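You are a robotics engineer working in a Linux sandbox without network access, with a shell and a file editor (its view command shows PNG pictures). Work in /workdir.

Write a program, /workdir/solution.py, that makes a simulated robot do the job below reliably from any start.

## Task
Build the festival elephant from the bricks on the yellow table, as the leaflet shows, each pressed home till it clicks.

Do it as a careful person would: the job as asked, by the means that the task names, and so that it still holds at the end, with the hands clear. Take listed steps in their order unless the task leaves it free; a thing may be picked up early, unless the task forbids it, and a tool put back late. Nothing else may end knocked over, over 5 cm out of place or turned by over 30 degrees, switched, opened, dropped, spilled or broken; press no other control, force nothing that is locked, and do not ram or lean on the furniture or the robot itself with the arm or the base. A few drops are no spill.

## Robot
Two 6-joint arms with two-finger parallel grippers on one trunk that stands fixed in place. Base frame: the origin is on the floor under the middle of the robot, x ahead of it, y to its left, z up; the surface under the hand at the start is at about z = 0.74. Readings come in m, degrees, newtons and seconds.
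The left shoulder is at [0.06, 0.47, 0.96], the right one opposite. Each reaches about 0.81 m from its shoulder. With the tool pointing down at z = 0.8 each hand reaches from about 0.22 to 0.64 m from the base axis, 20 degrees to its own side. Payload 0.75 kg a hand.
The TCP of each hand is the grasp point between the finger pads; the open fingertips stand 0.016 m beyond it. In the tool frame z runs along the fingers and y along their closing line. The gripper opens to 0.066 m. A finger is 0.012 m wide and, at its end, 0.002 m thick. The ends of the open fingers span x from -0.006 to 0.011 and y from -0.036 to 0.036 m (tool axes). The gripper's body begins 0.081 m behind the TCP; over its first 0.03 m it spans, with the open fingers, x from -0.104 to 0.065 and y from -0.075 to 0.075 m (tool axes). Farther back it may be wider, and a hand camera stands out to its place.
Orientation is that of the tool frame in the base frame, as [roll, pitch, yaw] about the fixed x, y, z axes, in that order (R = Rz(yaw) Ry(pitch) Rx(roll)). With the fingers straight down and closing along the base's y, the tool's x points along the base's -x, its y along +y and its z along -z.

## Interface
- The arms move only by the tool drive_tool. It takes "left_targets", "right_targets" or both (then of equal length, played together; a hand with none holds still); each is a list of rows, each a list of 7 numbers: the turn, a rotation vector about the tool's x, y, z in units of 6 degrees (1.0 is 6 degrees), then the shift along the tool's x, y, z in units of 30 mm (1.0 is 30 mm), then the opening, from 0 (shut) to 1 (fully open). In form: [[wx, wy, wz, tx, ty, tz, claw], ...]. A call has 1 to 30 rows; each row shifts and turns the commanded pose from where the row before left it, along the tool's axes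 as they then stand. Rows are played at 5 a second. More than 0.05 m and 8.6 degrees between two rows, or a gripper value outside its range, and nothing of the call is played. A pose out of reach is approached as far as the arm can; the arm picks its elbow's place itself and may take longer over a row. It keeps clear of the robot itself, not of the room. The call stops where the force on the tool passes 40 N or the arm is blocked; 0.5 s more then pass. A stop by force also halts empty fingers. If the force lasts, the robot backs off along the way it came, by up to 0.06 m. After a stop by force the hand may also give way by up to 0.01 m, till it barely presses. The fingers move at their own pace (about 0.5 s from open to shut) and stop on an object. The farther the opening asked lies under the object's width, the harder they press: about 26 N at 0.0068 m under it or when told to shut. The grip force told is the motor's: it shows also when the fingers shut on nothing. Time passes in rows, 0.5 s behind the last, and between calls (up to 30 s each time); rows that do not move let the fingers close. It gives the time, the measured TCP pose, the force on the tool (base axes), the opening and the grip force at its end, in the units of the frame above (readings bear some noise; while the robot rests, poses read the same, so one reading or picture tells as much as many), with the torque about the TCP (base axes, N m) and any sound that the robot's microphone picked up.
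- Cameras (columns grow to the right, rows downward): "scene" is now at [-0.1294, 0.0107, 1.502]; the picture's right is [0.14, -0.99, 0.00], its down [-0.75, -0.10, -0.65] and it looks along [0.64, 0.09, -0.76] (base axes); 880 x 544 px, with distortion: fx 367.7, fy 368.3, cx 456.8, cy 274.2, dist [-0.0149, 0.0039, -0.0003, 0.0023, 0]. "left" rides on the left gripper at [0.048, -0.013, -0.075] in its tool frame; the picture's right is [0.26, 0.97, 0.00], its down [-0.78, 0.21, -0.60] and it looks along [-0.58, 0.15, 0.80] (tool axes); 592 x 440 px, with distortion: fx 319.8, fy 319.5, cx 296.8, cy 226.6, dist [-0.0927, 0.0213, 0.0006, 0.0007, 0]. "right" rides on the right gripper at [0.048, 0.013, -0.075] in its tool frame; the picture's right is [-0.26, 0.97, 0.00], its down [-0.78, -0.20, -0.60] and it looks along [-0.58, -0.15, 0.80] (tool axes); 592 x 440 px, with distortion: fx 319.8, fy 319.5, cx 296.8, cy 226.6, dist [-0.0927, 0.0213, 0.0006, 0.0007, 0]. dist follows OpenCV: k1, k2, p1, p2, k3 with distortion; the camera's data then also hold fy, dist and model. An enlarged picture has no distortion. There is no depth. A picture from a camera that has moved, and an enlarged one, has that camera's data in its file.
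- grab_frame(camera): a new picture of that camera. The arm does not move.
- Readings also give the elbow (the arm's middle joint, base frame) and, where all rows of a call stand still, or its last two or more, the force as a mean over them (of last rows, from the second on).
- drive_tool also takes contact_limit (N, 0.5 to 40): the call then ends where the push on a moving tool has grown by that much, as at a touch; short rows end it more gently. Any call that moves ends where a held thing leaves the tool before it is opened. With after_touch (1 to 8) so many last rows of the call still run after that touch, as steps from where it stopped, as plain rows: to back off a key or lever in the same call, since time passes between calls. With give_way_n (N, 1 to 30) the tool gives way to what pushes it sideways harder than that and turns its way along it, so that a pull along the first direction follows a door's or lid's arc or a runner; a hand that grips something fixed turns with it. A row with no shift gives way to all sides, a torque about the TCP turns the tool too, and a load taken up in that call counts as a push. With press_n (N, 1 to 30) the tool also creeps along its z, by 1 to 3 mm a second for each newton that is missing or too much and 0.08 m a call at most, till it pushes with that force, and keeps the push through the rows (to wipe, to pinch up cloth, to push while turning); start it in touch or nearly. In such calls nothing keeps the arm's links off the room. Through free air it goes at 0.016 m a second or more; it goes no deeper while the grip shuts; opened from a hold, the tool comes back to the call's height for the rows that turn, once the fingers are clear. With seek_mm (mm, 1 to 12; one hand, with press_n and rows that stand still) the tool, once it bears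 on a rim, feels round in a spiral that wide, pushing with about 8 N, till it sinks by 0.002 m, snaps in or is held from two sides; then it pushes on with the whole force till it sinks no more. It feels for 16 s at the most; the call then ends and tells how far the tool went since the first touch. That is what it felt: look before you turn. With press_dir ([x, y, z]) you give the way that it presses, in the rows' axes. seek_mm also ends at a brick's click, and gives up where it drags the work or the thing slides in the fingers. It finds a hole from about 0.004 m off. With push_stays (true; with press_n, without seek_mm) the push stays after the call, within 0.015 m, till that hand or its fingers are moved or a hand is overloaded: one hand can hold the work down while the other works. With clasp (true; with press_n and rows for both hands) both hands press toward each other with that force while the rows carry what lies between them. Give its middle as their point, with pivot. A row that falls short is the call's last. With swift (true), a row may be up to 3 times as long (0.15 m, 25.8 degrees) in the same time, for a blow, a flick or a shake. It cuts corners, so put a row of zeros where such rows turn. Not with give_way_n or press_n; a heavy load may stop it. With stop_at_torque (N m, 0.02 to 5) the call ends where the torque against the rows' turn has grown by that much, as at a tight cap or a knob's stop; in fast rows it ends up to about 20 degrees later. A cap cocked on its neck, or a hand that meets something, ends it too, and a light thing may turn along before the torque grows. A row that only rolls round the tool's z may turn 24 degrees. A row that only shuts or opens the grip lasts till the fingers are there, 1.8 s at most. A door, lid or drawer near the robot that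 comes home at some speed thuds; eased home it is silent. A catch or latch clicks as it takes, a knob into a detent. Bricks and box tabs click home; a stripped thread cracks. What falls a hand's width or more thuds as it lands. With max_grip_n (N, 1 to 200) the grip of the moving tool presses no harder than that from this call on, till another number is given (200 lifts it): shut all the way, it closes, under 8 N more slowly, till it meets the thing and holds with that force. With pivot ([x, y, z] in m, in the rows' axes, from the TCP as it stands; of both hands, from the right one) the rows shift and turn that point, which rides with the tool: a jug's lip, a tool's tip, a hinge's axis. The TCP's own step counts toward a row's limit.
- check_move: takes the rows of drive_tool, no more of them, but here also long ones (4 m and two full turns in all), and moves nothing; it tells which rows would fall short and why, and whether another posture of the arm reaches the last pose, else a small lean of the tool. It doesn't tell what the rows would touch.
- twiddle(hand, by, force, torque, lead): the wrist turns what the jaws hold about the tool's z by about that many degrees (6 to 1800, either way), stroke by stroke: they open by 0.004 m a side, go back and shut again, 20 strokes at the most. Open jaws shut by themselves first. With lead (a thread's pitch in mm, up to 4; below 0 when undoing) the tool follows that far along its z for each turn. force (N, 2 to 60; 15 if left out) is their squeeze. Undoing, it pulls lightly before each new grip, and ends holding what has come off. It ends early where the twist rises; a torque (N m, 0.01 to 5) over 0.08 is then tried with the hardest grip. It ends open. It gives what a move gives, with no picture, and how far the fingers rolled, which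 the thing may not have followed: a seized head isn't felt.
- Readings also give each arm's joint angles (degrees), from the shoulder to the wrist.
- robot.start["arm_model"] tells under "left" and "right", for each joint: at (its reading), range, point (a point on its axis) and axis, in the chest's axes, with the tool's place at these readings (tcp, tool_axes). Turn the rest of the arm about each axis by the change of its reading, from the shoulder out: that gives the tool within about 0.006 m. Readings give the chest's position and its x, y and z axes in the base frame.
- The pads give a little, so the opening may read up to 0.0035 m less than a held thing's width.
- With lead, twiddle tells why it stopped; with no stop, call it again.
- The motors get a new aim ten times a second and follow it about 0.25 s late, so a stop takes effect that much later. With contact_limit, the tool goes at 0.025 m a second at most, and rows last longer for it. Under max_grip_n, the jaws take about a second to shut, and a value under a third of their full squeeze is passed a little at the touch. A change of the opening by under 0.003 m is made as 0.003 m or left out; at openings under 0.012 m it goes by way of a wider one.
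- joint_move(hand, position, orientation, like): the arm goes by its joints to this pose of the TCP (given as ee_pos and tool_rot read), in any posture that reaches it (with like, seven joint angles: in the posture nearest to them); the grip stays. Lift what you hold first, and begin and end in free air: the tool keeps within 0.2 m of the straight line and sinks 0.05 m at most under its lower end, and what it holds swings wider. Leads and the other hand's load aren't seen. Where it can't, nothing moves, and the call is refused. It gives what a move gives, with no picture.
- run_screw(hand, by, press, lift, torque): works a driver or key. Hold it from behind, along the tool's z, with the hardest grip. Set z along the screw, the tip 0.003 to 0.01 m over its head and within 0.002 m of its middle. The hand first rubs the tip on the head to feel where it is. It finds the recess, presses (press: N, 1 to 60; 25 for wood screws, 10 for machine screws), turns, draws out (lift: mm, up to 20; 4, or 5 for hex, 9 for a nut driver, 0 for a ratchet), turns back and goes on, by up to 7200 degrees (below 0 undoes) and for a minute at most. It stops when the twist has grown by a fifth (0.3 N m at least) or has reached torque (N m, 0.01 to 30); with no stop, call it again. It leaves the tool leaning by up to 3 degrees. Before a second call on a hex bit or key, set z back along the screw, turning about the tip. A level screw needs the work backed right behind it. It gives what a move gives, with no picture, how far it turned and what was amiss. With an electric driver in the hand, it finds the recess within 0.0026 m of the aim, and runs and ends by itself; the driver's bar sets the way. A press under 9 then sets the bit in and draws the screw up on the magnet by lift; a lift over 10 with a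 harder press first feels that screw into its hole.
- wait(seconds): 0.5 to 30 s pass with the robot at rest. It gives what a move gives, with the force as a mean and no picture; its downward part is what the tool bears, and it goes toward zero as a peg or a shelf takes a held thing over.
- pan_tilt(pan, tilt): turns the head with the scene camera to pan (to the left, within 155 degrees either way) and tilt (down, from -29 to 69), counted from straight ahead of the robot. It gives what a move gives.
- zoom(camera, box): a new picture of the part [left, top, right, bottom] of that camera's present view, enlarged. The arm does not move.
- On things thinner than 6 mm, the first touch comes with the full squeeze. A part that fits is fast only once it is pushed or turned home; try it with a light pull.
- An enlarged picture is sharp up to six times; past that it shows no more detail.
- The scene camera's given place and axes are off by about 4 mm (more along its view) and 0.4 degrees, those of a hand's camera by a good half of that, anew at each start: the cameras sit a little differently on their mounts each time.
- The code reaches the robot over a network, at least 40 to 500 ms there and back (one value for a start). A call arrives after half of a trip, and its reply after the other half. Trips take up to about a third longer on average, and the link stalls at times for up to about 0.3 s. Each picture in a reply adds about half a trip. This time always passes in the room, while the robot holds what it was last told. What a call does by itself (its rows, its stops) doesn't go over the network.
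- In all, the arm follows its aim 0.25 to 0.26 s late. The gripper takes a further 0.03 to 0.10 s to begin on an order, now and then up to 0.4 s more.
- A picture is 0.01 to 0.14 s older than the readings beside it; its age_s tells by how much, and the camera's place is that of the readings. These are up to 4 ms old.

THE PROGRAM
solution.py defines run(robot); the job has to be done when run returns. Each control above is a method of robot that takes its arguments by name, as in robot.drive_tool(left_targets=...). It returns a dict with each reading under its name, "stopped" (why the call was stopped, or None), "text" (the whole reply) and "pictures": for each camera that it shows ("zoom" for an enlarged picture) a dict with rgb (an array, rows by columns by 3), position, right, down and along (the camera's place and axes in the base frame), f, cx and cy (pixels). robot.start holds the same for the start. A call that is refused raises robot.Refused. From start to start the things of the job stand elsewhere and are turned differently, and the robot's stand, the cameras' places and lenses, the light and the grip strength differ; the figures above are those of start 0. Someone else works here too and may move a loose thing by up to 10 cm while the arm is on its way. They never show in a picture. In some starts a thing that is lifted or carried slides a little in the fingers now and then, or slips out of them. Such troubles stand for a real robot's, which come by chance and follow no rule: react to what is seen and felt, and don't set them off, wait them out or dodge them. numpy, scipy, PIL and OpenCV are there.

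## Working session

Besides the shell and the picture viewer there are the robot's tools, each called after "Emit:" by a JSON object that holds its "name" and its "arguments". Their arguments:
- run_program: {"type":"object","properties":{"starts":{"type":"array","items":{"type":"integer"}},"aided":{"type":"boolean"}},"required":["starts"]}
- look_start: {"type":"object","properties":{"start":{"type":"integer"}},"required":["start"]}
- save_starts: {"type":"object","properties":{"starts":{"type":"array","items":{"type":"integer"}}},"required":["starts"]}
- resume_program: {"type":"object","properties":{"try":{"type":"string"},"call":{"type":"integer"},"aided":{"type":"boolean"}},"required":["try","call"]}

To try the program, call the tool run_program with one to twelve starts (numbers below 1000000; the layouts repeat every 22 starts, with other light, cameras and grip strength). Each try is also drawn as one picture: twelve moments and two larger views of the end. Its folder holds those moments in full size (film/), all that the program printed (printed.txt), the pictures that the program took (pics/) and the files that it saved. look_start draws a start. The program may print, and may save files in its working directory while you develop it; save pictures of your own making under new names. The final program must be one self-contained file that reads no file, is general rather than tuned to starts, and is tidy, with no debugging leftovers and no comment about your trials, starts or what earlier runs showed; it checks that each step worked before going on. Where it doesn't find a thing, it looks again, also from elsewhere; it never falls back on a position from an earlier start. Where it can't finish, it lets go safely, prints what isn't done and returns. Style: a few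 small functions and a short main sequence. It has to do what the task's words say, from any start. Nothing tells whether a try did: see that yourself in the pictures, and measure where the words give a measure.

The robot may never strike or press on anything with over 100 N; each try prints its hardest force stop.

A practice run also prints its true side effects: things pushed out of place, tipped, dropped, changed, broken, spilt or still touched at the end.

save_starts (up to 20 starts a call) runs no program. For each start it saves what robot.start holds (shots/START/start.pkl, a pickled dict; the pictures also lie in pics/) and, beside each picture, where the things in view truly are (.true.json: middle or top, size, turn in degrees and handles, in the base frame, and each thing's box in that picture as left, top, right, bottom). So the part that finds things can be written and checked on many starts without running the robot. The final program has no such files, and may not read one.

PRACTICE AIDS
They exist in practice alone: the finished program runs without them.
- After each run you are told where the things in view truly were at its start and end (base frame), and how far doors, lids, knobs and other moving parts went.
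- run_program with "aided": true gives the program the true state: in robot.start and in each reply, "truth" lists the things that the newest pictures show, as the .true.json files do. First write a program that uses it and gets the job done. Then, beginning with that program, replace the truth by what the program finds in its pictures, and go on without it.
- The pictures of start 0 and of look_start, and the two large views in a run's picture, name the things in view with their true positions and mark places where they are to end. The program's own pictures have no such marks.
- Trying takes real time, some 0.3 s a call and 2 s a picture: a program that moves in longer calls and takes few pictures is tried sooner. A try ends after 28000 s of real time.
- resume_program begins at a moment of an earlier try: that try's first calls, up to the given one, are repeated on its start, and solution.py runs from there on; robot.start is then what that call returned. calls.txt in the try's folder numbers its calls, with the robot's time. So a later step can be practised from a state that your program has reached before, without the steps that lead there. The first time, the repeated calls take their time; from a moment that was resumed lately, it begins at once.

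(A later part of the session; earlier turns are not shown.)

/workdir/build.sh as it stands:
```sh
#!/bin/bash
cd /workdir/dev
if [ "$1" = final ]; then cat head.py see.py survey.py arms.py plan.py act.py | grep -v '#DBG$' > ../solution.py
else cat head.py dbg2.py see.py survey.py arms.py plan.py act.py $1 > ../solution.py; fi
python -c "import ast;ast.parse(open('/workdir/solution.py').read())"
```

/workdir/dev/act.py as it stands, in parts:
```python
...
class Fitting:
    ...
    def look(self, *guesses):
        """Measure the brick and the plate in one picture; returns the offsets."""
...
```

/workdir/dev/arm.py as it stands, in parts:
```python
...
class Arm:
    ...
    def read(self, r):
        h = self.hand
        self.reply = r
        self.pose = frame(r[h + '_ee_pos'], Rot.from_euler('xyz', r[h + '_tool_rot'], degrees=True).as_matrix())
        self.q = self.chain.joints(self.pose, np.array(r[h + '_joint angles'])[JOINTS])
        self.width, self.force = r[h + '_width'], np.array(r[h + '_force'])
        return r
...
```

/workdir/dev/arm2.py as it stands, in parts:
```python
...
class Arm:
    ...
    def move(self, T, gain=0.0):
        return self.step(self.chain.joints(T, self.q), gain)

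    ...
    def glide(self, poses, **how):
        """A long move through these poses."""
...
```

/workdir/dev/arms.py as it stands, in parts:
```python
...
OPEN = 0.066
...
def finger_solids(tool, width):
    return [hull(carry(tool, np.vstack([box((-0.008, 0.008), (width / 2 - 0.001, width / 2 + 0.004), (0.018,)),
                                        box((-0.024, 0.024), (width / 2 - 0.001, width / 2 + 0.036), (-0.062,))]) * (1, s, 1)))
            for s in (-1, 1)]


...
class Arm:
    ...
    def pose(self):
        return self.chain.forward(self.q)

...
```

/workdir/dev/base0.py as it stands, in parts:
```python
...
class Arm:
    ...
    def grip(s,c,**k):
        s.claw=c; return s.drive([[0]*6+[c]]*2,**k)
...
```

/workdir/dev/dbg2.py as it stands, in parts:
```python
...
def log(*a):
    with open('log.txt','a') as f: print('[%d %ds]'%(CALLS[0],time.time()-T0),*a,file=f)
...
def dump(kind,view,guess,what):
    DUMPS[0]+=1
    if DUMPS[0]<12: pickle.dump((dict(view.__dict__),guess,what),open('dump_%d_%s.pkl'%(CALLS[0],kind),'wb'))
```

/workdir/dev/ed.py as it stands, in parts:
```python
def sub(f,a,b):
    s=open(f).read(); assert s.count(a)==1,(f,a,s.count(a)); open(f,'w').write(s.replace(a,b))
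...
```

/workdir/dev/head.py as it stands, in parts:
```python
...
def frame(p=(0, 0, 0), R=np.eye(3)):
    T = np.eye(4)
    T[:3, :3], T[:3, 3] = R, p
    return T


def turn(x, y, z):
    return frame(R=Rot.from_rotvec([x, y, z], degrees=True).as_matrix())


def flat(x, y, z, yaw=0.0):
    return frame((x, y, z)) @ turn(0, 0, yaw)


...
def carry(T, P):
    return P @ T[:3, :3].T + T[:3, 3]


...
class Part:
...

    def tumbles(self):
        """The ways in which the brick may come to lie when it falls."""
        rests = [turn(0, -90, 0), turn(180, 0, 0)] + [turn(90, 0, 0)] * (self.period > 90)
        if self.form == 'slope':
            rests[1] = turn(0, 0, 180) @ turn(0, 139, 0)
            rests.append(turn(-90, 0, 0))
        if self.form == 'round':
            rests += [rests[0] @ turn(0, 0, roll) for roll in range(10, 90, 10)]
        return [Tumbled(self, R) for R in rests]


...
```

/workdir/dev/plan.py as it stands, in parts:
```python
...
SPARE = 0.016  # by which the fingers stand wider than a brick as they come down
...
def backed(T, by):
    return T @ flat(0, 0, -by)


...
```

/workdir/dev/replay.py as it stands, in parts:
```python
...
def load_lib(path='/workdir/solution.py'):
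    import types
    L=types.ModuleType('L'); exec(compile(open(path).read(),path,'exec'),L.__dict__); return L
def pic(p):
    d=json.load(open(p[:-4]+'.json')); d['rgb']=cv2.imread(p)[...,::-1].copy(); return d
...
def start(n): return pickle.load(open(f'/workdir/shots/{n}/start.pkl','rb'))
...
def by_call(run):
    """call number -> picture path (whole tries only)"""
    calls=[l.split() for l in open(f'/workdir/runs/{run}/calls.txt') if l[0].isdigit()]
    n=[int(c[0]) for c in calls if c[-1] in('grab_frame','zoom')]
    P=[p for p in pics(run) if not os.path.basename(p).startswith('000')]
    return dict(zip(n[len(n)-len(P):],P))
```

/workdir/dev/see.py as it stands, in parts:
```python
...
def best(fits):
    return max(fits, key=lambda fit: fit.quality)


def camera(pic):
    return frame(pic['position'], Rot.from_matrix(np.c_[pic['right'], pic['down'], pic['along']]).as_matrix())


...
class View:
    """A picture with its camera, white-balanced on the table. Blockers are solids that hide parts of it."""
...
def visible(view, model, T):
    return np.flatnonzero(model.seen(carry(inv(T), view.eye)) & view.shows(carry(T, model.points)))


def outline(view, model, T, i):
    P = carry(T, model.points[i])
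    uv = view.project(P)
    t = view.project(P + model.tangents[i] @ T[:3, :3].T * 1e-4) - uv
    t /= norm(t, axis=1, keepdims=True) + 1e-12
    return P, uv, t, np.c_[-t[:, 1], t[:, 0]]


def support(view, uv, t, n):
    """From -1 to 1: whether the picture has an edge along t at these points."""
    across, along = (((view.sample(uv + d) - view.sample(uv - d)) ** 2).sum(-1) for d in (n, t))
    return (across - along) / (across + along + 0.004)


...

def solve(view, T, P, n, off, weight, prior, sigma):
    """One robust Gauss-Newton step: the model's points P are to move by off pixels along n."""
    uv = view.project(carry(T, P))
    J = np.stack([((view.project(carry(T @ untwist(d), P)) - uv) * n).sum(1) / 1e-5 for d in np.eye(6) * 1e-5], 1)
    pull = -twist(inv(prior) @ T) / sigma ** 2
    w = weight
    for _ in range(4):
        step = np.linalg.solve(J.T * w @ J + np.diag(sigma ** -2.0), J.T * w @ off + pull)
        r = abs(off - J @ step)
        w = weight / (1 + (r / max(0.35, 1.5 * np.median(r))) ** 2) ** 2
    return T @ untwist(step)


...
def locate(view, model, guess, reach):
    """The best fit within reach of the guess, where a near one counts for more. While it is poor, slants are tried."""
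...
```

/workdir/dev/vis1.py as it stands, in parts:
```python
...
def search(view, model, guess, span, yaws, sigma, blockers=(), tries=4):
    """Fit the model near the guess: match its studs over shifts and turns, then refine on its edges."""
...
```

```bash
cd /workdir && cat dev/act.py
```

```text
# ---------------------------------------------------------------- handling

HOVER = 0.0068  # of a brick's underside over its seat, just clear of the studs
SEATED = 0.0037  # below this height the studs have entered it
HOME = 0.0025  # a click that is heard above this height comes from another brick


def sight(table, arm, model, guess, reach):
    """The pose of a thing near the guess, as the hand's camera sees it."""
    view = arm.look()
    view.blockers += [] if model is table.stage else table.walls(table.plate)
    fit = locate(view, model, guess, reach)
    if fit.quality < 0.62: dump('sight', view, guess, model.main.name)  #DBG
    log('sight', model.main.name, round(fit.quality, 2), tw(gapT(guess, fit.pose)))  #DBG
    if fit.quality < (0.55 if model.upright else 0.35):
        raise Setback(f'the {model.main.name} is not where it was seen')
    return fit.pose


def view_from(table, arm, model, pose, T):
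    """Bring the empty hand down from above to about the pose T, and find the thing that the survey saw at this pose."""
    T, safe = arm.chain.within(T @ turn(0, max(0, -15 - tilt_of(T)), 0), 0.565), table.summit(0.06)
    arm.command(arm.chain.joints(raised(T, max(0.0, safe - T[2, 3]))))
    if T[2, 3] < safe - 0.003:
        arm.glide(T)
    return arm.calibrate(sight(table, arm, model, pose, 0.035), pose, table.doubt)


class Load:
    """A brick that is picked up, and how it sits in the fingers."""

    def __init__(self, table, brick, grasp):
        self.table, self.arm, self.part, self.grasp = table, grasp.arm, brick.part, grasp
        arm, hold, model = grasp.arm, grasp.hold, brick.part.model
        B = view_from(table, arm, model, brick.pose, backed(brick.pose @ hold, 0.07))
        arm.opening = grasp.width + SPARE
        arm.glide(backed(B @ hold, 0.032))
        B = self.straddle(arm.calibrate(sight(table, arm, model, B, 0.02), brick.pose, table.doubt))
        arm.grip(0)
        if abs(arm.width - grasp.width + 0.001) > 0.004:
            raise Setback(f'the fingers missed the {self.part.name}')
        self.held, self.origin = inv(arm.pose) @ B, brick.pose
        self.held[1, 3] = np.clip(self.held[1, 3], -0.0015, 0.0015)  # the fingers centre it
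        log('gripped', arm.width, tw(gapT(brick.pose, B)))  #DBG

    def straddle(self, B):
        """Bring the open fingers down round the brick at B; returns its pose as last seen."""
        arm, hold, lead = self.arm, self.grasp.hold, np.array([0, 0, -0.0012])
        for _ in range(5):
            off = twist(inv(B @ hold) @ arm.pose)[3:]
            log('off', tw(inv(B @ hold) @ arm.pose))  #DBG
            if (abs(off + (0, 0, 0.0006)) < (0.0025, 0.003, 0.0023)).all():
                break
            if off[2] > -0.006:
                lead = np.clip(lead - 0.7 * off, -0.004, 0.004)
            elif abs(off[1]) > 0.004:
                arm.move(backed(B @ hold, 0.028))
            arm.move(B @ hold @ frame(lead))
            B = sight(self.table, arm, self.part.model, B, 0.02)
        return B

    def find(self, view):
        """Measure the brick in the fingers, where it may have slid."""
        if not self.holds():
            raise Setback(f'the {self.part.name} slipped out')
        guess, model = self.arm.pose @ self.held, self.part.model
        fit = track(view, model, guess, 0.004, NEAR)
        if fit.quality < 0.66:
            tips = self.arm.pose @ flat(0, 0, 0.012)
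            slid = [tips @ turn(0, a, 0) @ flat(0, 0, z) @ inv(tips) @ guess for a in range(-24, 25, 8) for z in (0, 0.004)]
            fit = best([fit] + [track(view, model, T, 0.01, 2 * NEAR, 1, 0.001) for T in slid])
        self.q = fit.quality  #DBG
        if fit.quality < 0.5:
            dump('held', view, guess, self.part.name)  #DBG
            raise Setback(f'the {self.part.name} cannot be made out in the fingers')
        self.held = inv(self.arm.pose) @ fit.pose
        view.blockers.append(hull(carry(fit.pose, self.part.envelope * 1.06)))

    def holds(self):
        return self.arm.opening == 0 and self.arm.width > self.grasp.width - 0.006

    def carry_over(self, B):
        """Bring the brick to this pose, as low as what lies on the way allows."""
        T = B @ inv(self.held)
        track = np.array([self.arm.chain.forward(q)[:2, 3] for q in self.arm.path(self.arm.q, self.arm.chain.joints(T))])
        passes = norm(track - self.table.plate[:2, 3], axis=1).min() < 0.2
        hang = max(P[2, 3] - carry(P @ self.held, self.part.envelope)[:, 2].min() for P in (T, self.arm.pose))
        self.arm.cross(T, (self.table.summit(0.02) if passes else TABLE + 0.044) + hang)

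    def lay(self, place):
        arm = self.arm
        self.carry_over(raised(place, 0.025))
        if self.part.model.upright:
            self.find(arm.look())
        T = place @ inv(self.held)
        arm.move(raised(T, 0.006))
        arm.move(raised(T, -0.003))
        log('laid', tw(inv(T) @ arm.pose), arm.force)  #DBG
        self.release()

    def release(self):
        """Open just a little at first, so that the fingertips can't jam between studs beside the brick."""
        self.arm.grip(self.grasp.width + 0.002)
        self.arm.move(backed(self.arm.pose, 0.008))
        self.arm.opening = self.grasp.width + SPARE
        self.arm.glide(backed(self.arm.pose, 0.035))
        self.arm.grip(OPEN)


class Fitting:
    """Sets a held brick on its seat and presses it in."""

    def __init__(self, load, step, seat):
        self.load, self.arm, self.seat, self.aside = load, load.arm, seat, step.away * 0.007
        self.stage, self.plate, self.quality = load.table.stage, load.table.plate, 1.0
        self.found_seated = apart(load.origin, self.plate @ seat)[0] < 0.008
        self.arm.click, self.down = np.inf, TABLE  # down: the tool's height with the brick home

    def tool(self, lift, aside=0.0, shift=(0, 0)):
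        return self.plate @ flat(aside + shift[0], shift[1], lift) @ self.seat @ inv(self.load.held)

    def look(self, *guesses):
        """Measure the brick and the plate in one picture; returns the offsets."""
        view = self.arm.look()
        self.load.find(view)
        fit = best(track(view, self.stage, T, 0.005, LOOSE) for T in (self.plate, *guesses))
        if fit.quality < self.quality - 0.04:
            fit = best([fit, locate(view, self.stage, self.plate, 0.025)])
        shift, angle = apart(fit.pose @ self.seat, self.plate @ self.seat)
        if fit.quality < 0.56 or (shift > 0.009 or angle > 3) and not guesses:
            log('plate', round(fit.quality, 2), tw(gapT(self.plate, fit.pose)))  #DBG
            dump('plate', view, self.plate, self.load.table.built)  #DBG
            raise Setback('the plate is not where it was seen')
        log('first', tw(gapT(self.plate @ self.seat, fit.pose @ self.seat))) if self.quality == 1 else 0  #DBG
        self.quality, self.plate = fit
        log('  q %.2f %.2f' % (self.load.q, fit.quality), tw(inv(self.plate @ self.seat) @ self.arm.pose @ self.load.held), 'H', tw(self.load.grasp.hold @ self.load.held), 'F', self.arm.force)  #DBG
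        return self.offsets()

    def offsets(self):
        """How far the brick's studs are from their places, along the plate's axes."""
        studs = self.load.part.studs * (1, 1, 0)
        return carry(inv(self.plate) @ self.arm.pose @ self.load.held, studs) - carry(self.seat, studs)

    def height(self):
        return self.offsets()[:, 2].mean()

    def entered(self):
        """Whether the studs have entered the brick."""
        miss, slant = norm(self.offsets()[:, :2], axis=1).max(), apart(self.tool(0), self.arm.pose)[1]
        return self.height() <= SEATED and slant < 4 and miss < (0.002 if self.height() < 0.003 else 0.0008)

    def line_up(self, shift):
        """Hover right over the studs; tells whether that was reached, or the brick is found to stick on them."""
        for k in range(6):
            back, plate = self.plate[:3, 0] * self.aside + (0, 0, 0.008), self.plate
            self.arm.approach(self.tool(HOVER, 0, shift), back, 0.9 if k == 0 else 0.6)
            off = self.look()
            if self.entered():  # the plate may hang on it
                self.plate = raised(self.plate, min(0, ((plate - self.plate) @ self.seat)[2, 3]))
                return True
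            miss = norm(off[:, :2] - shift, axis=1).max()
            if miss < 0.0005 + 0.00008 * k and off[:, 2].min() > 0.0048 and self.height() < 0.0085:
                return True
        return False

    def on_studs(self, force):
        """Whether the pushed brick stands on the studs. A picture would swallow a click, so it has to be at rest first."""
        if self.height() > 0.002:
            self.arm.listen()
        if self.height() <= 0.002 or self.clicked():
            return False
        miss = norm(self.look()[:, :2], axis=1).max()
        return not self.entered() and (force > 10 or miss > 0.0008)

    def press(self):
        """Lower the brick and push; tells whether it went on its seat. If not, it is lifted off again."""
        self.arm.move(raised(self.arm.pose, min(0, 0.002 - self.height())))
        self.down = self.arm.pose[2, 3] - self.height()
        log('lowered')  #DBG
        with suppress(Setback):
            if any(map(self.on_studs, self.arm.push(30, self.down + HOME, self.down - 0.0015))):
                self.arm.move(raised(self.arm.pose, 0.01))
                return False
        return True

    def clicked(self):
        return self.arm.click < self.down + HOME

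    def set_on(self):
        """Bring the brick on its seat and press it in, as far as the grip bears that."""
        if self.found_seated:
            self.look()
            self.found_seated = self.entered()
        if not self.found_seated:
            self.load.carry_over(raised(self.plate @ self.seat, 0.05))
            self.look()
            self.arm.move(self.tool(0.017, self.aside))
            self.look()
        for k in range(10):
            if apart(self.load.grasp.hold @ self.load.held, np.eye(4))[1] > 12 or self.load.held[2, 3] > 0.031:
                raise Setback(f'the {self.load.part.name} has slid too far in the fingers')
            shift = 0.0005 * (k > 1) * np.array([np.cos(2.4 * k), np.sin(2.4 * k)])
            if (self.entered() or self.line_up(shift)) and self.press():
                return
        raise Setback(f'the {self.load.part.name} does not go on its studs')

    def check_seat(self, height):
        """See that the brick, which has been let go, sits on its seat and at most this high."""
        view, part = self.arm.look(), self.load.part
        fit = track(view, part.model, self.plate @ self.seat, 0.005, 2 * NEAR)
        view.blockers.append(hull(carry(fit.pose, part.envelope * 1.06)))
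        self.plate = track(view, self.stage, self.plate, 0.005, LOOSE).pose
        off = (inv(self.plate @ self.seat) @ fit.pose)[:3, 3]
        log('seat', round(fit.quality, 2), tw(inv(self.plate @ self.seat) @ fit.pose))  #DBG
        if fit.quality < 0.55 or norm(off[:2]) > 0.004 or off[2] > height:
            raise Setback(f'the {part.name} is not on its seat')

    def thumb(self):
        """Press the brick home with the fingertips on its studs, which bear more than the grip."""
        arm, part, self.arm.click = self.arm, self.load.part, np.inf
        log('THUMB', part.name)  #DBG
        for dx in (0, PITCH, -PITCH) if part.half[0] > 0.02 else (0, 0):
            self.check_seat(STUD)
            T = self.plate @ self.seat @ frame(part.studs.mean(0) + (dx, 0, 0.018), self.load.grasp.hold[:3, :3])
            arm.grip(0.014)
            arm.move(raised(T, 0.012))
            arm.move(T)
            with suppress(Setback):
                list(arm.push(35))
            arm.move(raised(T, 0.03))
            arm.grip(OPEN)
            if arm.click < np.inf:
                return
        self.check_seat(HOME)
        print(f'No click was heard from the {part.name}, but it is down on its seat and was pressed as hard as is safe.')


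def put_on(table, step, brick, grasp, seat):
    load = Load(table, brick, grasp)
    fitting = Fitting(load, step, seat)
    try:
        fitting.set_on()
    except Setback:
        if fitting.found_seated or load.arm.click < np.inf:
            load.release()
        elif load.holds():
            load.lay(load.origin)
        raise
    load.release()
    if not fitting.clicked():
        fitting.thumb()


def check_plate(table, arm):
    """Look along the plate with the empty hand, to see that it is still in its place."""
    options = [frame((*table.plate[:2, 3], max(table.summit(0.06), 0.84))) @ turn(0, 0, bearing(table.plate[:, 0]) + yaw)
               @ DOWN @ flat(0.05, 0, 0) for yaw in (0, 180)]
    if apart(view_from(table, arm, table.stage, table.plate, arm.chain.easiest(options)), table.plate)[0] > 0.008:
        raise Setback('the plate has moved')


def draw(table, model, pose, tug):
    """Set the fingertips on a thing, or round it, and draw it along the table."""
    arm, hold = tug.arm, tug.hold
    pose = view_from(table, arm, model, pose, raised(backed(pose @ hold, 0.06), 0.025))
    T, arm.opening = pose @ hold, tug.opening
    arm.glide(raised(T, 0.035))
    arm.move(raised(T, 0.008))
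    arm.move(T)
    log('set', tw(gapT(T, arm.pose)), arm.force)  #DBG
    arm.look() if EXTRA else 0  #DBG
    if tug.shut:
        arm.grip(0)
        log('shut', arm.width)  #DBG
        arm.look() if EXTRA else 0  #DBG
    arm.glide(*[frame(tug.shift * t) @ T for t in np.linspace(0, 1, int(norm(tug.shift) / 0.03) + 2)[1:]])
    log('slid', tw(gapT(frame(tug.shift) @ T, arm.pose)), arm.force)  #DBG
    arm.look() if EXTRA else 0  #DBG
    arm.grip(tug.opening)
    arm.glide(raised(arm.pose, 0.05))
    arm.grip(OPEN)


# ---------------------------------------------------------------- the job

def relay(table, brick, arms, builder, merit, avoid=False):
    """Lay the brick on a place of merit; tells whether a way was found."""
    way = relay_way(table, brick, arms, builder, merit, avoid)
    if way:
        log('RELAY', brick.part.name, brick.pose[:2, 3], 'roll %d' % apart(way[0].roll, np.eye(4))[1], way[0].arm.hand, 't%d' % round(tilt_of(way[0].hold)), way[1][:2, 3])  #DBG
        Load(table, brick, way[0]).lay(way[1])
    return bool(way)


def loosen(table, brick, arms, builder, avoid=False, depth=2):
    """Draw a brick that can't be lifted to a better place, or clear the way for that; tells whether a way was found."""
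    way = not grasps(table, brick, arms) and tug_way(table, brick, arms)
    if not way:
        return False
    tug, lane = way
    if blocking := table.bricks_on(lane, brick):
        if depth and clear_away(table, blocking, arms, builder, lane | avoid, depth - 1):
            return True
        if not table.doubt:  # else the neighbours are nudged aside
            return False
    log('TUG', brick.part.name, brick.pose[:2, 3], tug.arm.hand, 't%d' % round(tilt_of(tug.hold)), 'yaw %d' % bearing(tug.hold[:, 0]), tug.shut, tug.shift[:2])  #DBG
    draw(table, brick.part.model, brick.pose, tug)
    return True


def clear_away(table, bricks, arms, builder, lane, depth=2):
    """One move that gets one of these bricks out of the lane; tells whether a way was found."""
    bricks = sorted(bricks, key=lambda b: min(span(arm, b.pose[:3, 3]) for arm in arms))

    def merit(P):
        return 0.3 * (abs(span(builder, P) - 0.39) > 0.14)

    return (any(relay(table, b, arms, builder, merit, grown(lane, 0.015)) for b in bricks)
            or any(loosen(table, b, arms, builder, lane, depth) for b in bricks))


def bring_plate(table, arms):
    """One move that gets the plate to a place that is handy for one arm."""
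    for arm, shift, lane in plate_ways(table, arms)[:30]:
        hold, blocking = plate_touch(table, arm, shift), table.bricks_on(lane)
        if hold is not None and not blocking:
            log('PLATE', arm.hand, table.plate[:2, 3], 't%d' % round(tilt_of(hold)), shift[:2])  #DBG
            return draw(table, table.stage, table.plate, Tug(arm, hold, OPEN, False, shift))
        if hold is not None and clear_away(table, blocking, arms, arm, lane):
            return
    raise Setback('the plate cannot be brought within reach')


def bring_brick(table, arms, wanted, builder):
    """One move that gets one of these bricks nearer to being taken by the builder."""
    wanted = sorted(wanted, key=lambda b: span(builder, b.pose[:3, 3]))
    shared = np.maximum(*(span(arm, GRID) for arm in arms)) < 0.62

    def merit(P):
        return np.where(abs(span(builder, P) - 0.41) < 0.135, 0, np.inf)

    if not (any(relay(table, b, arms, builder, merit) for b in wanted)
            or any(loosen(table, b, arms, builder) for b in wanted)
            or clear_away(table, table.bricks_on(shared, wanted[0]), arms, builder, shared)):
        raise Setback(f'no way is found to take the {wanted[0].part.name}')


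def look_over(robot, arms, built, doubt):
    """Survey the table from the head, with the arms out of the way."""
    for arm in arms:
        arm.park()
    table = Survey(overview(robot), built, doubt)
    log('SURVEY', built, 'plate q %.2f' % table.fit.quality, table.plate[:2, 3], len(table.bricks), [(b.part.name, b.part.rest[:3, 2].round(), tw(b.pose)) for b in table.bricks if b.part.form == 'tumbled' or b.pose[2, 3] != TABLE], 'unknown', [GRID[u].mean(0)[:2] for u in table.unknown])  #DBG
    return table


def lookouts(table, arms):
    """Arms and poses that show the top of the work, what the head can't make out, and what is behind platform and work."""
    spots, (x, y) = [GRID[blob].mean(0) for blob in table.unknown], table.plate[:2, 3]
    arm, lean = arms[int(y < 0)], RANDOM.uniform(-22, 22, 2) * (table.doubt > 1)
    eye = raised(table.plate, max(table.summit(0) - TABLE, 0.07)) @ turn(*lean, 0) @ flat(0, 0, 0.15)
    yield arm, arm.chain.easiest([eye @ turn(0, 0, yaw) @ DOWN @ turn(0, 13, 0) @ frame(-arm.mount[:3, 3]) for yaw in (90, -90)])
    views = [(*P[:2], bearing(P - arms[int(P[1] < 0)].chain.shoulder)) for P in spots]
    views += [(0.22, side * out, side * 165) for out in (0.06, 0.33) for side in (1, -1)]
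    views += [(x + 0.06, y - 0.03 * np.sign(y), 100 * np.sign(y))]
    views += [(0.28, side * out, side * 95) for out in (0.02, 0.25) for side in (1, -1)]
    for x, y, yaw in views:
        arm, whim = arms[int(y < 0)], RANDOM.uniform(-1, 1, 3) * min(table.doubt, 2)
        T = flat(x + 0.01 * whim[0], y + 0.02 * whim[1], 0.95, yaw - 15 * abs(whim[2]) * np.sign(y)) @ DOWN
        if arm.chain.stretch(T) < 0.76:
            yield arm, arm.chain.within(T, 0.57)


def look_for(table, arms, part):
    """The bricks to deal with next: fallen ones, else those of this part. Where the head shows none, the hands search."""
    for arm, T in lookouts(table, arms):
        if part not in table.missing() or not table.doubt and any(b.part is part for b in table.bricks):
            break
        for each in arms:
            each.park()
        arm.command(arm.chain.joints(T))
        table.add(Survey(arm.look(), table.built, head=table).bricks)
        log('SWEEP', arm.hand, T[:2, 3], [(b.part.name, b.pose[:3, 3]) for b in table.bricks if b.part.upright is part])  #DBG
        arm.park()
    fallen = [b for b in table.bricks if b.part.form == 'tumbled' or table.over_plate(b.pose[:3, 3]) or b.pose[2, 2] < 0.99]
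    if found := fallen or [b for b in table.bricks if b.part is part]:
        return found
    raise Setback(f'the {part.name} is not to be seen')


def advance(table, arms):
    """Do the next thing that is needed; tells whether that put a brick on."""
    step = LEAFLET[table.built]
    seat = (table.plate @ step.slot)[:3, 3]
    builder, other = sorted(arms, key=lambda arm: span(arm, seat))
    suits = handy(table.plate[:3, 3], builder, other, 0.04)
    if not (suits or table.built and 0.28 < span(builder, seat) < 0.55 and seat[0] > 0.27):
        bring_plate(table, arms)
        return False
    wanted = look_for(table, arms, step.part)
    if way := direct_way(table, step, wanted, builder):
        if not table.over_plate(way[0].pose[:3, 3]):
            check_plate(table, builder)
        log('PUT', table.built, step.part.name, way[1].arm.hand, way[0].pose[:2, 3])  #DBG
        put_on(table, step, *way)
    else:
        bring_brick(table, arms, wanted, builder)
    return bool(way)


def recover(arms):
    """Let go and lift the hands off the table."""
    for arm in arms:
        with suppress(Setback, arm.robot.Refused):
            if arm.pose[2, 3] < 0.95:
                arm.grip(arm.width + 0.008)
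                arm.glide(raised(arm.pose, 0.06))
                arm.grip(OPEN)


def build(robot, arms):
    """Work on till all bricks are on or nothing helps any more; returns how many are on."""
    built = setbacks = moves = 0
    while built < len(LEAFLET) and setbacks < 14 and moves < 30:
        try:
            if advance(look_over(robot, arms, built, setbacks), arms):
                built, setbacks, moves = built + 1, 0, 0
            moves += 1
        except Exception as why:
            print(f'Looking again: {why}')
            log('!!', why, '' if isinstance(why, (Setback, robot.Refused)) else __import__('traceback').format_exc())  #DBG
            setbacks += 1
            recover(arms)
    return built


def report(robot, arms, built):
    """Take the hands away, compare the work with the leaflet and print what isn't done."""
    faults = [f'the {step.part.name} is not on' for step in LEAFLET[built:]]
    try:
        table = look_over(robot, arms, built, 0)
        log('FINAL', [round(float(quality(table.view, table.stage, table.fit.pose, k)), 2) for k in range(built + 1)])  #DBG
        if table.fit.quality < 0.6:
            faults.append('the model does not look as the leaflet shows')
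    except (Setback, robot.Refused) as why:
        faults.append(f'the last check, as {why}')
    print('Not done: ' + '; '.join(faults) if faults else 'The elephant is built.')


def run(robot):
    robot = Spy(robot)  #DBG
    arms = [Arm(robot, hand) for hand in ('left', 'right')]
    robot.pan_tilt(pan=0, tilt=52)
    report(robot, arms, build(robot, arms))
```

```bash
cd /workdir && cat dev/replay.py dev/t82.py dev/r13.py res.py dev/ed.py dev/dbg2.py summ.py; ls runs | tail -50; df -h /workdir | tail -1
```

```text
import sys,glob,json,re,pickle,os
sys.path.insert(0,'/workdir/dev')
import numpy as np, cv2
def load_lib(path='/workdir/solution.py'):
    import types
    L=types.ModuleType('L'); exec(compile(open(path).read(),path,'exec'),L.__dict__); return L
def pic(p):
    d=json.load(open(p[:-4]+'.json')); d['rgb']=cv2.imread(p)[...,::-1].copy(); return d
def pics(run): return sorted(glob.glob(f'/workdir/runs/{run}/pics/*.png'),key=lambda p:int(os.path.basename(p).split('_')[0]))
def start(n): return pickle.load(open(f'/workdir/shots/{n}/start.pkl','rb'))
def surveys(run):
    """lists of zoom tiles, one per survey"""
    out=[]
    for p in pics(run):
        if p.endswith('_scene.png'): out.append([])
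        elif p.endswith('_zoom.png') and out: out[-1].append(p)
    return [o for o in out if len(o)==8]
def by_call(run):
    """call number -> picture path (whole tries only)"""
    calls=[l.split() for l in open(f'/workdir/runs/{run}/calls.txt') if l[0].isdigit()]
    n=[int(c[0]) for c in calls if c[-1] in('grab_frame','zoom')]
    P=[p for p in pics(run) if not os.path.basename(p).startswith('000')]
    return dict(zip(n[len(n)-len(P):],P))
from replay import *
L=load_lib(); np.set_printoptions(precision=3,suppress=True,linewidth=200); L.log=lambda *a:0
run=sys.argv[1]; built=0
for tiles in surveys(run):
    view=L.mosaic([pic(p) for p in tiles])
    opts=[]
    for b in (built,min(built+1,11)):
        L.DEBUG.clear()
        try: t=L.Survey(view,b); opts.append((t.fit.quality+0.2*(len(t.bricks)==11-b),b,t,list(L.DEBUG)))
        except L.Setback: pass
    _,built,t,D=max(opts,key=lambda o:o[0])
    out=[]
    for b in t.bricks:
        if b.part.name in('grey slope','grey 1x2'):
            out.append('%s%s y%d {%s}'%(b.part.name[5:],b.pose[:2,3],L.bearing(b.pose[:,0]),' '.join('%s %.2f %.2f %.2f;'%(d[0][5:],*d[2:5]) for d in D if L.norm(d[5]-b.pose[:3,3])<0.02 and d[0][5:] in('slope','1x2'))))
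    print(os.path.basename(tiles[0])[:4],built,' | '.join(out).replace('0.','.'))
    if built>8: break
def go(robot, arms):
    arm = arms[1]
    def show(tag): print(tag, 'width', arm.width, 'z', round(arm.pose[2, 3] * 1000, 1), arm.force)
    view = arm.look(); hold = pinch(LEG, 0, 0, 0, 0)
    fit = track(view, LEG.model, arm.pose @ inv(hold), 0.005, NEAR)
    print(fit.quality, tw(hold @ inv(arm.pose) @ fit.pose))
    show('start')
    arm.grip(0.0316 + 0.002); show('open'); arm.look()
    robot.zoom(camera='right', box=[180, 80, 420, 260])
    arm.move(backed(arm.pose, 0.008)); show('backed'); arm.look()
    robot.zoom(camera='right', box=[180, 80, 420, 260])
    arm.grip(0.0476); show('wide'); arm.look()
"""res.py START FILE : debug build + FILE, whose go(robot) runs with robot.start patched for a resume."""
import sys,pickle,subprocess,numpy as np
S=pickle.load(open(f'/workdir/shots/{int(sys.argv[1])}/start.pkl','rb'))
def plain(x):
    if isinstance(x,dict): return {k:plain(v) for k,v in x.items() if k not in('rgb','text','truth')}
    return np.asarray(x).tolist() if isinstance(x,(np.ndarray,list,tuple)) else x
extra='\nSTART0=%r\n'%plain(S)+open(sys.argv[2]).read()+'''
_run=run
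def run(robot):
    robot=Spy(robot); robot.start=START0
    arms=[Arm(robot,h) for h in ('left','right')]
    r=robot.wait(seconds=0.5)
    for a in arms:
        a.read(r); a.aim=a.q; a.opening=OPEN if a.width>0.06 else 0 if r[a.hand+'_finger_force']>5 else a.width
    go(robot,arms)
'''
open('/workdir/dev/_extra.py','w').write(extra); subprocess.run(['/workdir/build.sh','_extra.py'])
def sub(f,a,b):
    s=open(f).read(); assert s.count(a)==1,(f,a,s.count(a)); open(f,'w').write(s.replace(a,b))
def between(f,a,b,new):
    s=open(f).read(); assert s.count(a)==1,(f,a,s.count(a)); i=s.index(a); j=s.index(b,i+1) if b else len(s); open(f,'w').write(s[:i]+new+s[j:])
import pickle, time
np.set_printoptions(precision=3, suppress=True, linewidth=200)
T0=time.time(); CALLS=[0]
EXTRA=False
def log(*a):
    with open('log.txt','a') as f: print('[%d %ds]'%(CALLS[0],time.time()-T0),*a,file=f)
def tw(T):
    v=twist(T); return '(%s | %s)'%(' '.join('%.1f'%x for x in v[3:]*1000),' '.join('%.1f'%x for x in np.degrees(v[:3])))
class Spy:
    def __init__(self,r): self._r=r; self.start=r.start; self.Refused=r.Refused
    def __getattr__(self,n):
        f=getattr(self._r,n)
        def g(**k):
            CALLS[0]+=1; r=f(**k)
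            if r.get('heard'): log('HEARD',r['heard'])
            return r
        return g
def gapT(A,B): return untwist(gap(A,B))
DUMPS=[0]
def dump(kind,view,guess,what):
    DUMPS[0]+=1
    if DUMPS[0]<12: pickle.dump((dict(view.__dict__),guess,what),open('dump_%d_%s.pkl'%(CALLS[0],kind),'wb'))
import sys,re,glob
for f in [g for r in sys.argv[1:] for g in sorted(glob.glob(f'/workdir/runs/{r}*/log.txt'))]:
    print('==',f.split('/')[3]); out=[]
    for l in open(f):
        m=re.match(r'\[(\d+) (\d+)s\] (.*)',l.rstrip())
        if not m: continue
        t=m.group(3)
        if t.startswith('!!'): out.append('\n   '+m.group(1)+' '+t[:130])
        elif t.startswith(('PUT','RELAY','PLATE','TUG','TIP','FALLEN','NUDGE','THUMB','STRAY','SWEEP','PULL')): out.append('\n'+m.group(1)+' '+re.sub(r'\s+',' ',t).replace('grey ','').replace('0.','.').replace('[ ','[')[:70]+':')
        elif t.startswith('SURVEY') and 'array' in t: out.append(' <unk'+re.sub(r'[^\d.,-]','',t.split('unknown')[1])+'>')
        elif t.startswith('sight'): out.append(' s'+t.split('(')[0].split()[-1][2:])
        elif t.startswith('  q '): out.append('.')
        elif t.startswith('lowered'): out.append('L')
        elif t.startswith('press'): out.append('p')
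        elif t.startswith('JAM'): out.append('JAM')
        elif t.startswith('HEARD'): out.append('*' if 'click' in t else '<'+t+'>')
        elif t.startswith('gripped'): out.append(' G')
    print(''.join(out))
051_start280
051_start290
051_start294
051_start299
051_start89
052_start23
052_start39
052_start70
053_start440
053_start441
053_start442
053_start443
053_start444
053_start445
053_start446
053_start447
053_start448
053_start449
053_start450
053_start451
055_start444
056_start441
057_start441
057_start444
057_start452
057_start453
057_start454
057_start455
057_start456
057_start457
057_start458
057_start459
057_start462
057_start463
058_start454
059_start1102
059_start1103
059_start1105
059_start1106
059_start1107
059_start1108
059_start1109
059_start1110
059_start1111
059_start1118
059_start20
059_start21
061_start1102
062_start1102
063_start1102
/dev/vda        252G  7.6G   74G  10% /
```

```bash
cd /workdir && cat runs/063_start1102/printed.txt; cat runs/062_start1102/printed.txt; cat dev/r14.py; cat > dev/r15.py <<'E'
def go(robot, arms):
    arm = arms[1]
    def show(tag): print(tag, 'width', arm.width, 'z', round(arm.pose[2, 3] * 1000, 1), arm.force)
    show('start')
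    for w in (0.0316, 0.0322, 0.0328, 0.0, 0.026, 0.029, 0.0326, 0, 0.0326):
        arm.opening = w
        r = robot.drive_tool(right_targets=[[0,0,0,0,0,0,w/OPEN]]*2); arm.read(r)
        print(w, r['right_width'], r['right_finger_force'], arm.force)
E
python res.py 1102 dev/r15.py
```

```text
width 0.0348 pose [ 446.7 -216.3  807.5] [-0.1 -0.8 -2.4]
width 0.034 pose [ 445.8 -216.1  771.9] [-0.5  0.4 -2.9]
def go(robot, arms):
    arm = arms[1]
    print('width', arm.width, 'pose', (arm.pose[:3, 3] * 1000).round(1), arm.force); arm.look()
    robot.zoom(camera='right', box=[180, 80, 420, 260])
```

Emit:
{"name": "resume_program", "arguments": {"try": "059_start1102", "call": 141}}

```text
start 1102: the program ran to its end; ended at 131 s after 10 calls; force stops 0; side effects: elephant is still touched; picture: runs/064_start1102/film.png
truly, at the start (base frame, m): green base plate middle [0.439, -0.247, 0.745], turned -105.0 degrees; grey two-by-two brick middle [0.599, 0.141, 0.752], turned 63.0 degrees; grey two-by-two brick middle [0.577, -0.164, 0.752], turned -54.0 degrees; grey two-by-six brick middle [0.474, 0.311, 0.752], turned 111.0 degrees; grey two-by-two sloped brick middle [0.569, 0.246, 0.752], turned -70.0 degrees; grey one-by-two brick middle [0.359, 0.421, 0.752], turned -140.0 degrees; red two-by-four brick middle [0.497, -0.056, 0.752], turned -106.0 degrees; grey two-by-four brick middle [0.474, 0.073, 0.752], turned -173.0 degrees; pink two-by-four brick middle [0.347, 0.184, 0.752], turned -22.0 degrees; grey two-by-two sloped brick middle [0.389, 0.022, 0.752], turned -11.0 degrees; blue two-by-two brick middle [0.624, 0.255, 0.752], turned 79.0 degrees; orange round brick middle [0.548, 0.055, 0.752], turned -28.0 degrees
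truly, at the end (base frame, m): green base plate middle [0.44, -0.245, 0.745], turned -105.0 degrees; grey two-by-two brick middle [0.444, -0.229, 0.758], turned 75.0 degrees; grey two-by-two brick middle [0.427, -0.291, 0.758], turned -15.0 degrees; grey two-by-six brick middle [0.474, 0.311, 0.752], turned 111.0 degrees; grey two-by-two sloped brick middle [0.569, 0.246, 0.752], turned -70.0 degrees; grey one-by-two brick middle [0.359, 0.421, 0.752], turned -140.0 degrees; red two-by-four brick middle [0.497, -0.056, 0.752], turned -106.0 degrees; grey two-by-four brick middle [0.474, 0.073, 0.752], turned -173.0 degrees; pink two-by-four brick middle [0.347, 0.184, 0.752], turned -22.0 degrees; grey two-by-two sloped brick middle [0.389, 0.022, 0.752], turned -11.0 degrees; blue two-by-two brick middle [0.624, 0.255, 0.752], turned 79.0 degrees; orange round brick middle [0.548, 0.055, 0.752], turned -28.0 degrees
start width 0.0308 z 763.9 [-2.  -0.7  1.9]
0.0316 0.0313 8.2 [0.6 0.  1.2]
0.0322 0.0313 8.8 [0.9 0.1 0.8]
0.0328 0.0313 8.5 [0.4 1.2 1. ]
0.0 0.0308 31.3 [-0.6 -0.4  0.2]
0.026 0.0308 31.9 [-0.7 -1.6  0.6]
0.029 0.0311 13.9 [ 0.9  2.  -0.3]
0.0326 0.0315 2.8 [0.  0.1 0.5]
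0 0.0308 31.5 [ 0.6  1.2 -1.2]
0.0326 0.0315 2.6 [ 1.   0.5 -0.6]
```

```bash
cd /workdir && cat > dev/r15.py <<'E'
def go(robot, arms):
    arm = arms[1]
    def show(tag): print(tag, 'width', arm.width, 'z', round(arm.pose[2, 3] * 1000, 1), arm.force)
    show('start')
    for w in (0.0329, 0, 0.0331, 0, 0.0333, 0, 0.0336, 0):
        arm.opening = w
        r = robot.drive_tool(right_targets=[[0,0,0,0,0,0,w/OPEN]]*2); arm.read(r)
        if w: print(w, r['right_width'], r['right_finger_force'], arm.force)
    width = 0.0316
    for slack in (0.003, 0.0005, 0.001):
        arm.grip(width + slack); show('slack')
        arm.move(backed(arm.pose, 0.007)); show('backed')
        arm.grip(width + SPARE); show('wide')
        if arm.width > arm.opening - 0.006:
            break
    arm.glide(backed(arm.pose, 0.035)); arm.look()
E
python res.py 1102 dev/r15.py; grep -h "  q " runs/05[79]*/log.txt | head -3; python - <<'E'
import glob,re,numpy as np,collections
D=collections.defaultdict(list)
for f in glob.glob('/workdir/runs/05[37]*/log.txt'):
    step=None;H=None;last=None
    for l in open(f):
        m=re.search(r'\] PUT (\d+)',l)
        if m: step=int(m.group(1))
        m=re.search(r'H \((\S+) (\S+) (\S+) \| (\S+) (\S+)',l)
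        if m: H=[float(x) for x in m.groups()]
        m=re.search(r'press \d+ \[.*\] (\S+)',l)
        if m: last=float(m.group(1))
        if 'SURVEY' in l and H and last is not None:
            D[step].append((H[2],last,H[4])); H=None; last=None
for s in sorted(D):
    a=np.array(D[s]); print(s,len(a),'Hz',np.percentile(a[:,0],[0,10,50,90,100]).round(1),'last',np.percentile(a[:,1],[0,10,50,90,100]).round(1),'tilt',np.percentile(a[:,2],[0,50,100]).round(1))
E
```

```text
[23 31s]   q 0.84 0.89 (0.4 1.0 48.6 | 0.0 0.1 -0.2) H (1.1 0.4 1.0 | -0.4 -0.4 -0.3) F [ 4.1  0.9 -1.7]
[25 34s]   q 0.79 0.88 (-0.2 0.9 16.7 | 0.5 0.1 0.3) H (1.1 0.4 1.0 | -0.4 -0.4 -0.3) F [ 0.3 -0.4  1.2]
[28 37s]   q 0.81 0.88 (-0.3 1.3 5.9 | 0.6 -0.3 -0.1) H (1.0 0.5 1.2 | -0.3 -0.8 -0.2) F [0.5 0.4 1.4]
0 24 Hz [-4.3 -1.3  0.6  1.6  2.3] last [1.3 1.5 1.7 2.2 3. ] tilt [-5.4  0.   1.5]
1 24 Hz [-3.8 -0.5  1.2  2.3  3.6] last [1.2 1.3 1.8 2.4 2.6] tilt [-0.9 -0.2  0.6]
2 24 Hz [-2.1 -1.1  0.7  1.5  2.3] last [0.4 1.4 1.7 2.1 2.4] tilt [-0.8  0.2  0.9]
3 25 Hz [-2.  -0.9  1.   2.2  3. ] last [ 1.3  1.6  1.9  2.2 50. ] tilt [-1.3  0.   1. ]
4 28 Hz [-4.2 -1.9  0.   1.5  2. ] last [-1.5 -0.3  1.2  1.9 67.5] tilt [-1.8 -0.1  2.7]
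5 23 Hz [-2.4 -0.9  1.2  1.9  2.8] last [0.4 0.9 1.5 1.8 2.3] tilt [-0.6  0.   0.5]
6 24 Hz [-1.9 -1.4  0.6  2.2  3.1] last [-20.4   1.    1.6   2.1  84.2] tilt [-1.3  0.2  1.4]
7 23 Hz [-5.1 -1.   1.   2.3  2.8] last [  1.2   1.5   1.9   2.5 110.5] tilt [-1.6  0.   2.5]
8 23 Hz [-4.8 -1.4  0.5  1.9  3.3] last [0.7 0.9 1.5 1.8 2.4] tilt [-1.9 -0.1  1.4]
9 23 Hz [-3.2 -0.8  1.2  2.   2.7] last [0.4 0.7 1.2 1.6 1.9] tilt [-0.6  0.   1.4]
10 23 Hz [-1.1 -0.7  1.1  2.2  2.2] last [0.5 0.5 1.1 1.5 1.6] tilt [-0.4  0.1  1.1]
```

Emit:
{"name": "resume_program", "arguments": {"try": "059_start1102", "call": 141}}

```text
start 1102: the program ran to its end; ended at 142 s after 17 calls; force stops 0; side effects: none; picture: runs/065_start1102/film.png
truly, at the start (base frame, m): green base plate middle [0.439, -0.247, 0.745], turned -105.0 degrees; grey two-by-two brick middle [0.599, 0.141, 0.752], turned 63.0 degrees; grey two-by-two brick middle [0.577, -0.164, 0.752], turned -54.0 degrees; grey two-by-six brick middle [0.474, 0.311, 0.752], turned 111.0 degrees; grey two-by-two sloped brick middle [0.569, 0.246, 0.752], turned -70.0 degrees; grey one-by-two brick middle [0.359, 0.421, 0.752], turned -140.0 degrees; red two-by-four brick middle [0.497, -0.056, 0.752], turned -106.0 degrees; grey two-by-four brick middle [0.474, 0.073, 0.752], turned -173.0 degrees; pink two-by-four brick middle [0.347, 0.184, 0.752], turned -22.0 degrees; grey two-by-two sloped brick middle [0.389, 0.022, 0.752], turned -11.0 degrees; blue two-by-two brick middle [0.624, 0.255, 0.752], turned 79.0 degrees; orange round brick middle [0.548, 0.055, 0.752], turned -28.0 degrees
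truly, at the end (base frame, m): green base plate middle [0.438, -0.243, 0.745], turned -104.0 degrees; grey two-by-two brick middle [0.442, -0.228, 0.758], turned 76.0 degrees; grey two-by-two brick middle [0.426, -0.29, 0.758], turned -14.0 degrees; grey two-by-six brick middle [0.474, 0.311, 0.752], turned 111.0 degrees; grey two-by-two sloped brick middle [0.569, 0.246, 0.752], turned -70.0 degrees; grey one-by-two brick middle [0.359, 0.421, 0.752], turned -140.0 degrees; red two-by-four brick middle [0.497, -0.056, 0.752], turned -106.0 degrees; grey two-by-four brick middle [0.474, 0.073, 0.752], turned -173.0 degrees; pink two-by-four brick middle [0.347, 0.184, 0.752], turned -22.0 degrees; grey two-by-two sloped brick middle [0.389, 0.022, 0.752], turned -11.0 degrees; blue two-by-two brick middle [0.624, 0.255, 0.752], turned 79.0 degrees; orange round brick middle [0.548, 0.055, 0.752], turned -28.0 degrees
start width 0.0308 z 763.9 [-2.  -0.7  1.9]
0.0329 0.0315 2.3 [ 0.9  0.1 -0.1]
0.0331 0.0316 0.5 [ 1.8  1.2 -0.3]
0.0333 0.0316 0.1 [ 0.6 -0.9 -0.9]
0.0336 0.0338 0.2 [ 0.8  1.4 -0.3]
slack width 0.034 z 764.1 [2.2 1.5 0. ]
backed width 0.0338 z 768.9 [ 1.2  0.8 -1.9]
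wide width 0.0348 z 770.3 [ 1.8  1.2 -1.4]
slack width 0.0313 z 770.3 [ 2.6  1.  -1.7]
backed width 0.0313 z 776.0 [ 2.7  1.7 -2.9]
wide width 0.0473 z 776.7 [ 1.9  1.3 -1.8]
```

```bash
cd /workdir/dev && mkdir -p bak11 && cp head.py see.py survey.py arms.py plan.py act.py bak11/ && cat > e70.py <<'E'
from ed import *
sub('head.py','''    def tumbles(self):''','''    def lookalikes(self, parts):
        """Those of the parts that may be taken for this one, each with its poses on the same studs."""
        for other in (p for p in parts if p.colour == self.colour):
            for yaw in range(0, other.period, 90):
                shifts = (self.studs[:, None] - carry(turn(0, 0, yaw), other.studs)).round(4)
                shifts, shared = np.unique(shifts.reshape(-1, 3), axis=0, return_counts=True)
                yield from ((other, flat(*s, yaw)) for s in shifts[shared == min(len(self.studs), len(other.studs))])

    def tumbles(self):''')
sub('see.py','''def solve(view''','''def evidence(view, model, T):
    """What speaks for the model, less what speaks against it. Unlike quality, it is less for a mere piece of a thing."""
    _, uv, t, n = outline(view, model, T, visible(view, model, T))
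    return (support(view, uv[None], t, n) - 0.35).sum() if len(uv) else 0.0


def solve(view''')
E
PYTHONPATH=. python e70.py && cd .. && ./build.sh && cat > dev/t83.py <<'E'
from replay import *
L=load_lib(); np.set_printoptions(precision=3,suppress=True,linewidth=200); L.log=lambda *a:0
PARTS={s.part.name:s.part for s in L.LEAFLET}
out=[]
for run in sorted(os.listdir('/workdir/runs')):
    if not run.startswith('057'): continue
    B=by_call(run); pend=None
    for l in open(f'/workdir/runs/{run}/log.txt'):
        m=re.match(r'\[(\d+) \d+s\] (?:PUT \d+|RELAY|TUG) (grey \S+) .*?\[\s*(\S+)\s+(\S+?)\s*\]',l)
        if m: pend=(m.group(2),float(m.group(3)),float(m.group(4))); n=0
        m=re.match(r'\[(\d+) \d+s\] sight (grey \S+) (\S+)',l)
        if m and pend and m.group(2)==pend[0] and n<2:
            n+=1
            if float(m.group(3))<0.55: continue
            p=B[int(m.group(1))]; d=pic(p); part=PARTS[pend[0]]
            hand=p[:-4].split('_')[-1]
            S=start(20); mount=L.inv(L.frame(S[hand+'_ee_pos'],L.Rot.from_euler('xyz',S[hand+'_tool_rot'],degrees=True).as_matrix()))@L.camera(S['pictures'][hand])
            w=0.066 if n==1 else 0.0476
            view=L.View(d,L.finger_solids(L.camera(d)@L.inv(mount),w))
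            fit=L.best([L.search(view,part.model,L.flat(pend[1],pend[2],L.TABLE+dz),0.035,range(0,part.period,5),L.LOOSE,4) for dz in(0,.006,-.006)])
            fit=L.best([L.locate(view,part.model,fit.pose@T,0.01) for _,T in part.lookalikes([part])])
            if fit.quality<float(m.group(3))-0.04: print('poor',run,m.group(0),fit.quality); continue
            out.append((p,part.name,n,fit.quality,fit.pose,view.blockers))
pickle.dump(out,open('/workdir/dev/sights.pkl','wb')); print(len(out))
E
cd dev && time python t83.py
```

```text
299
real	2m15.270s
user	2m13.733s
sys	0m4.365s
```

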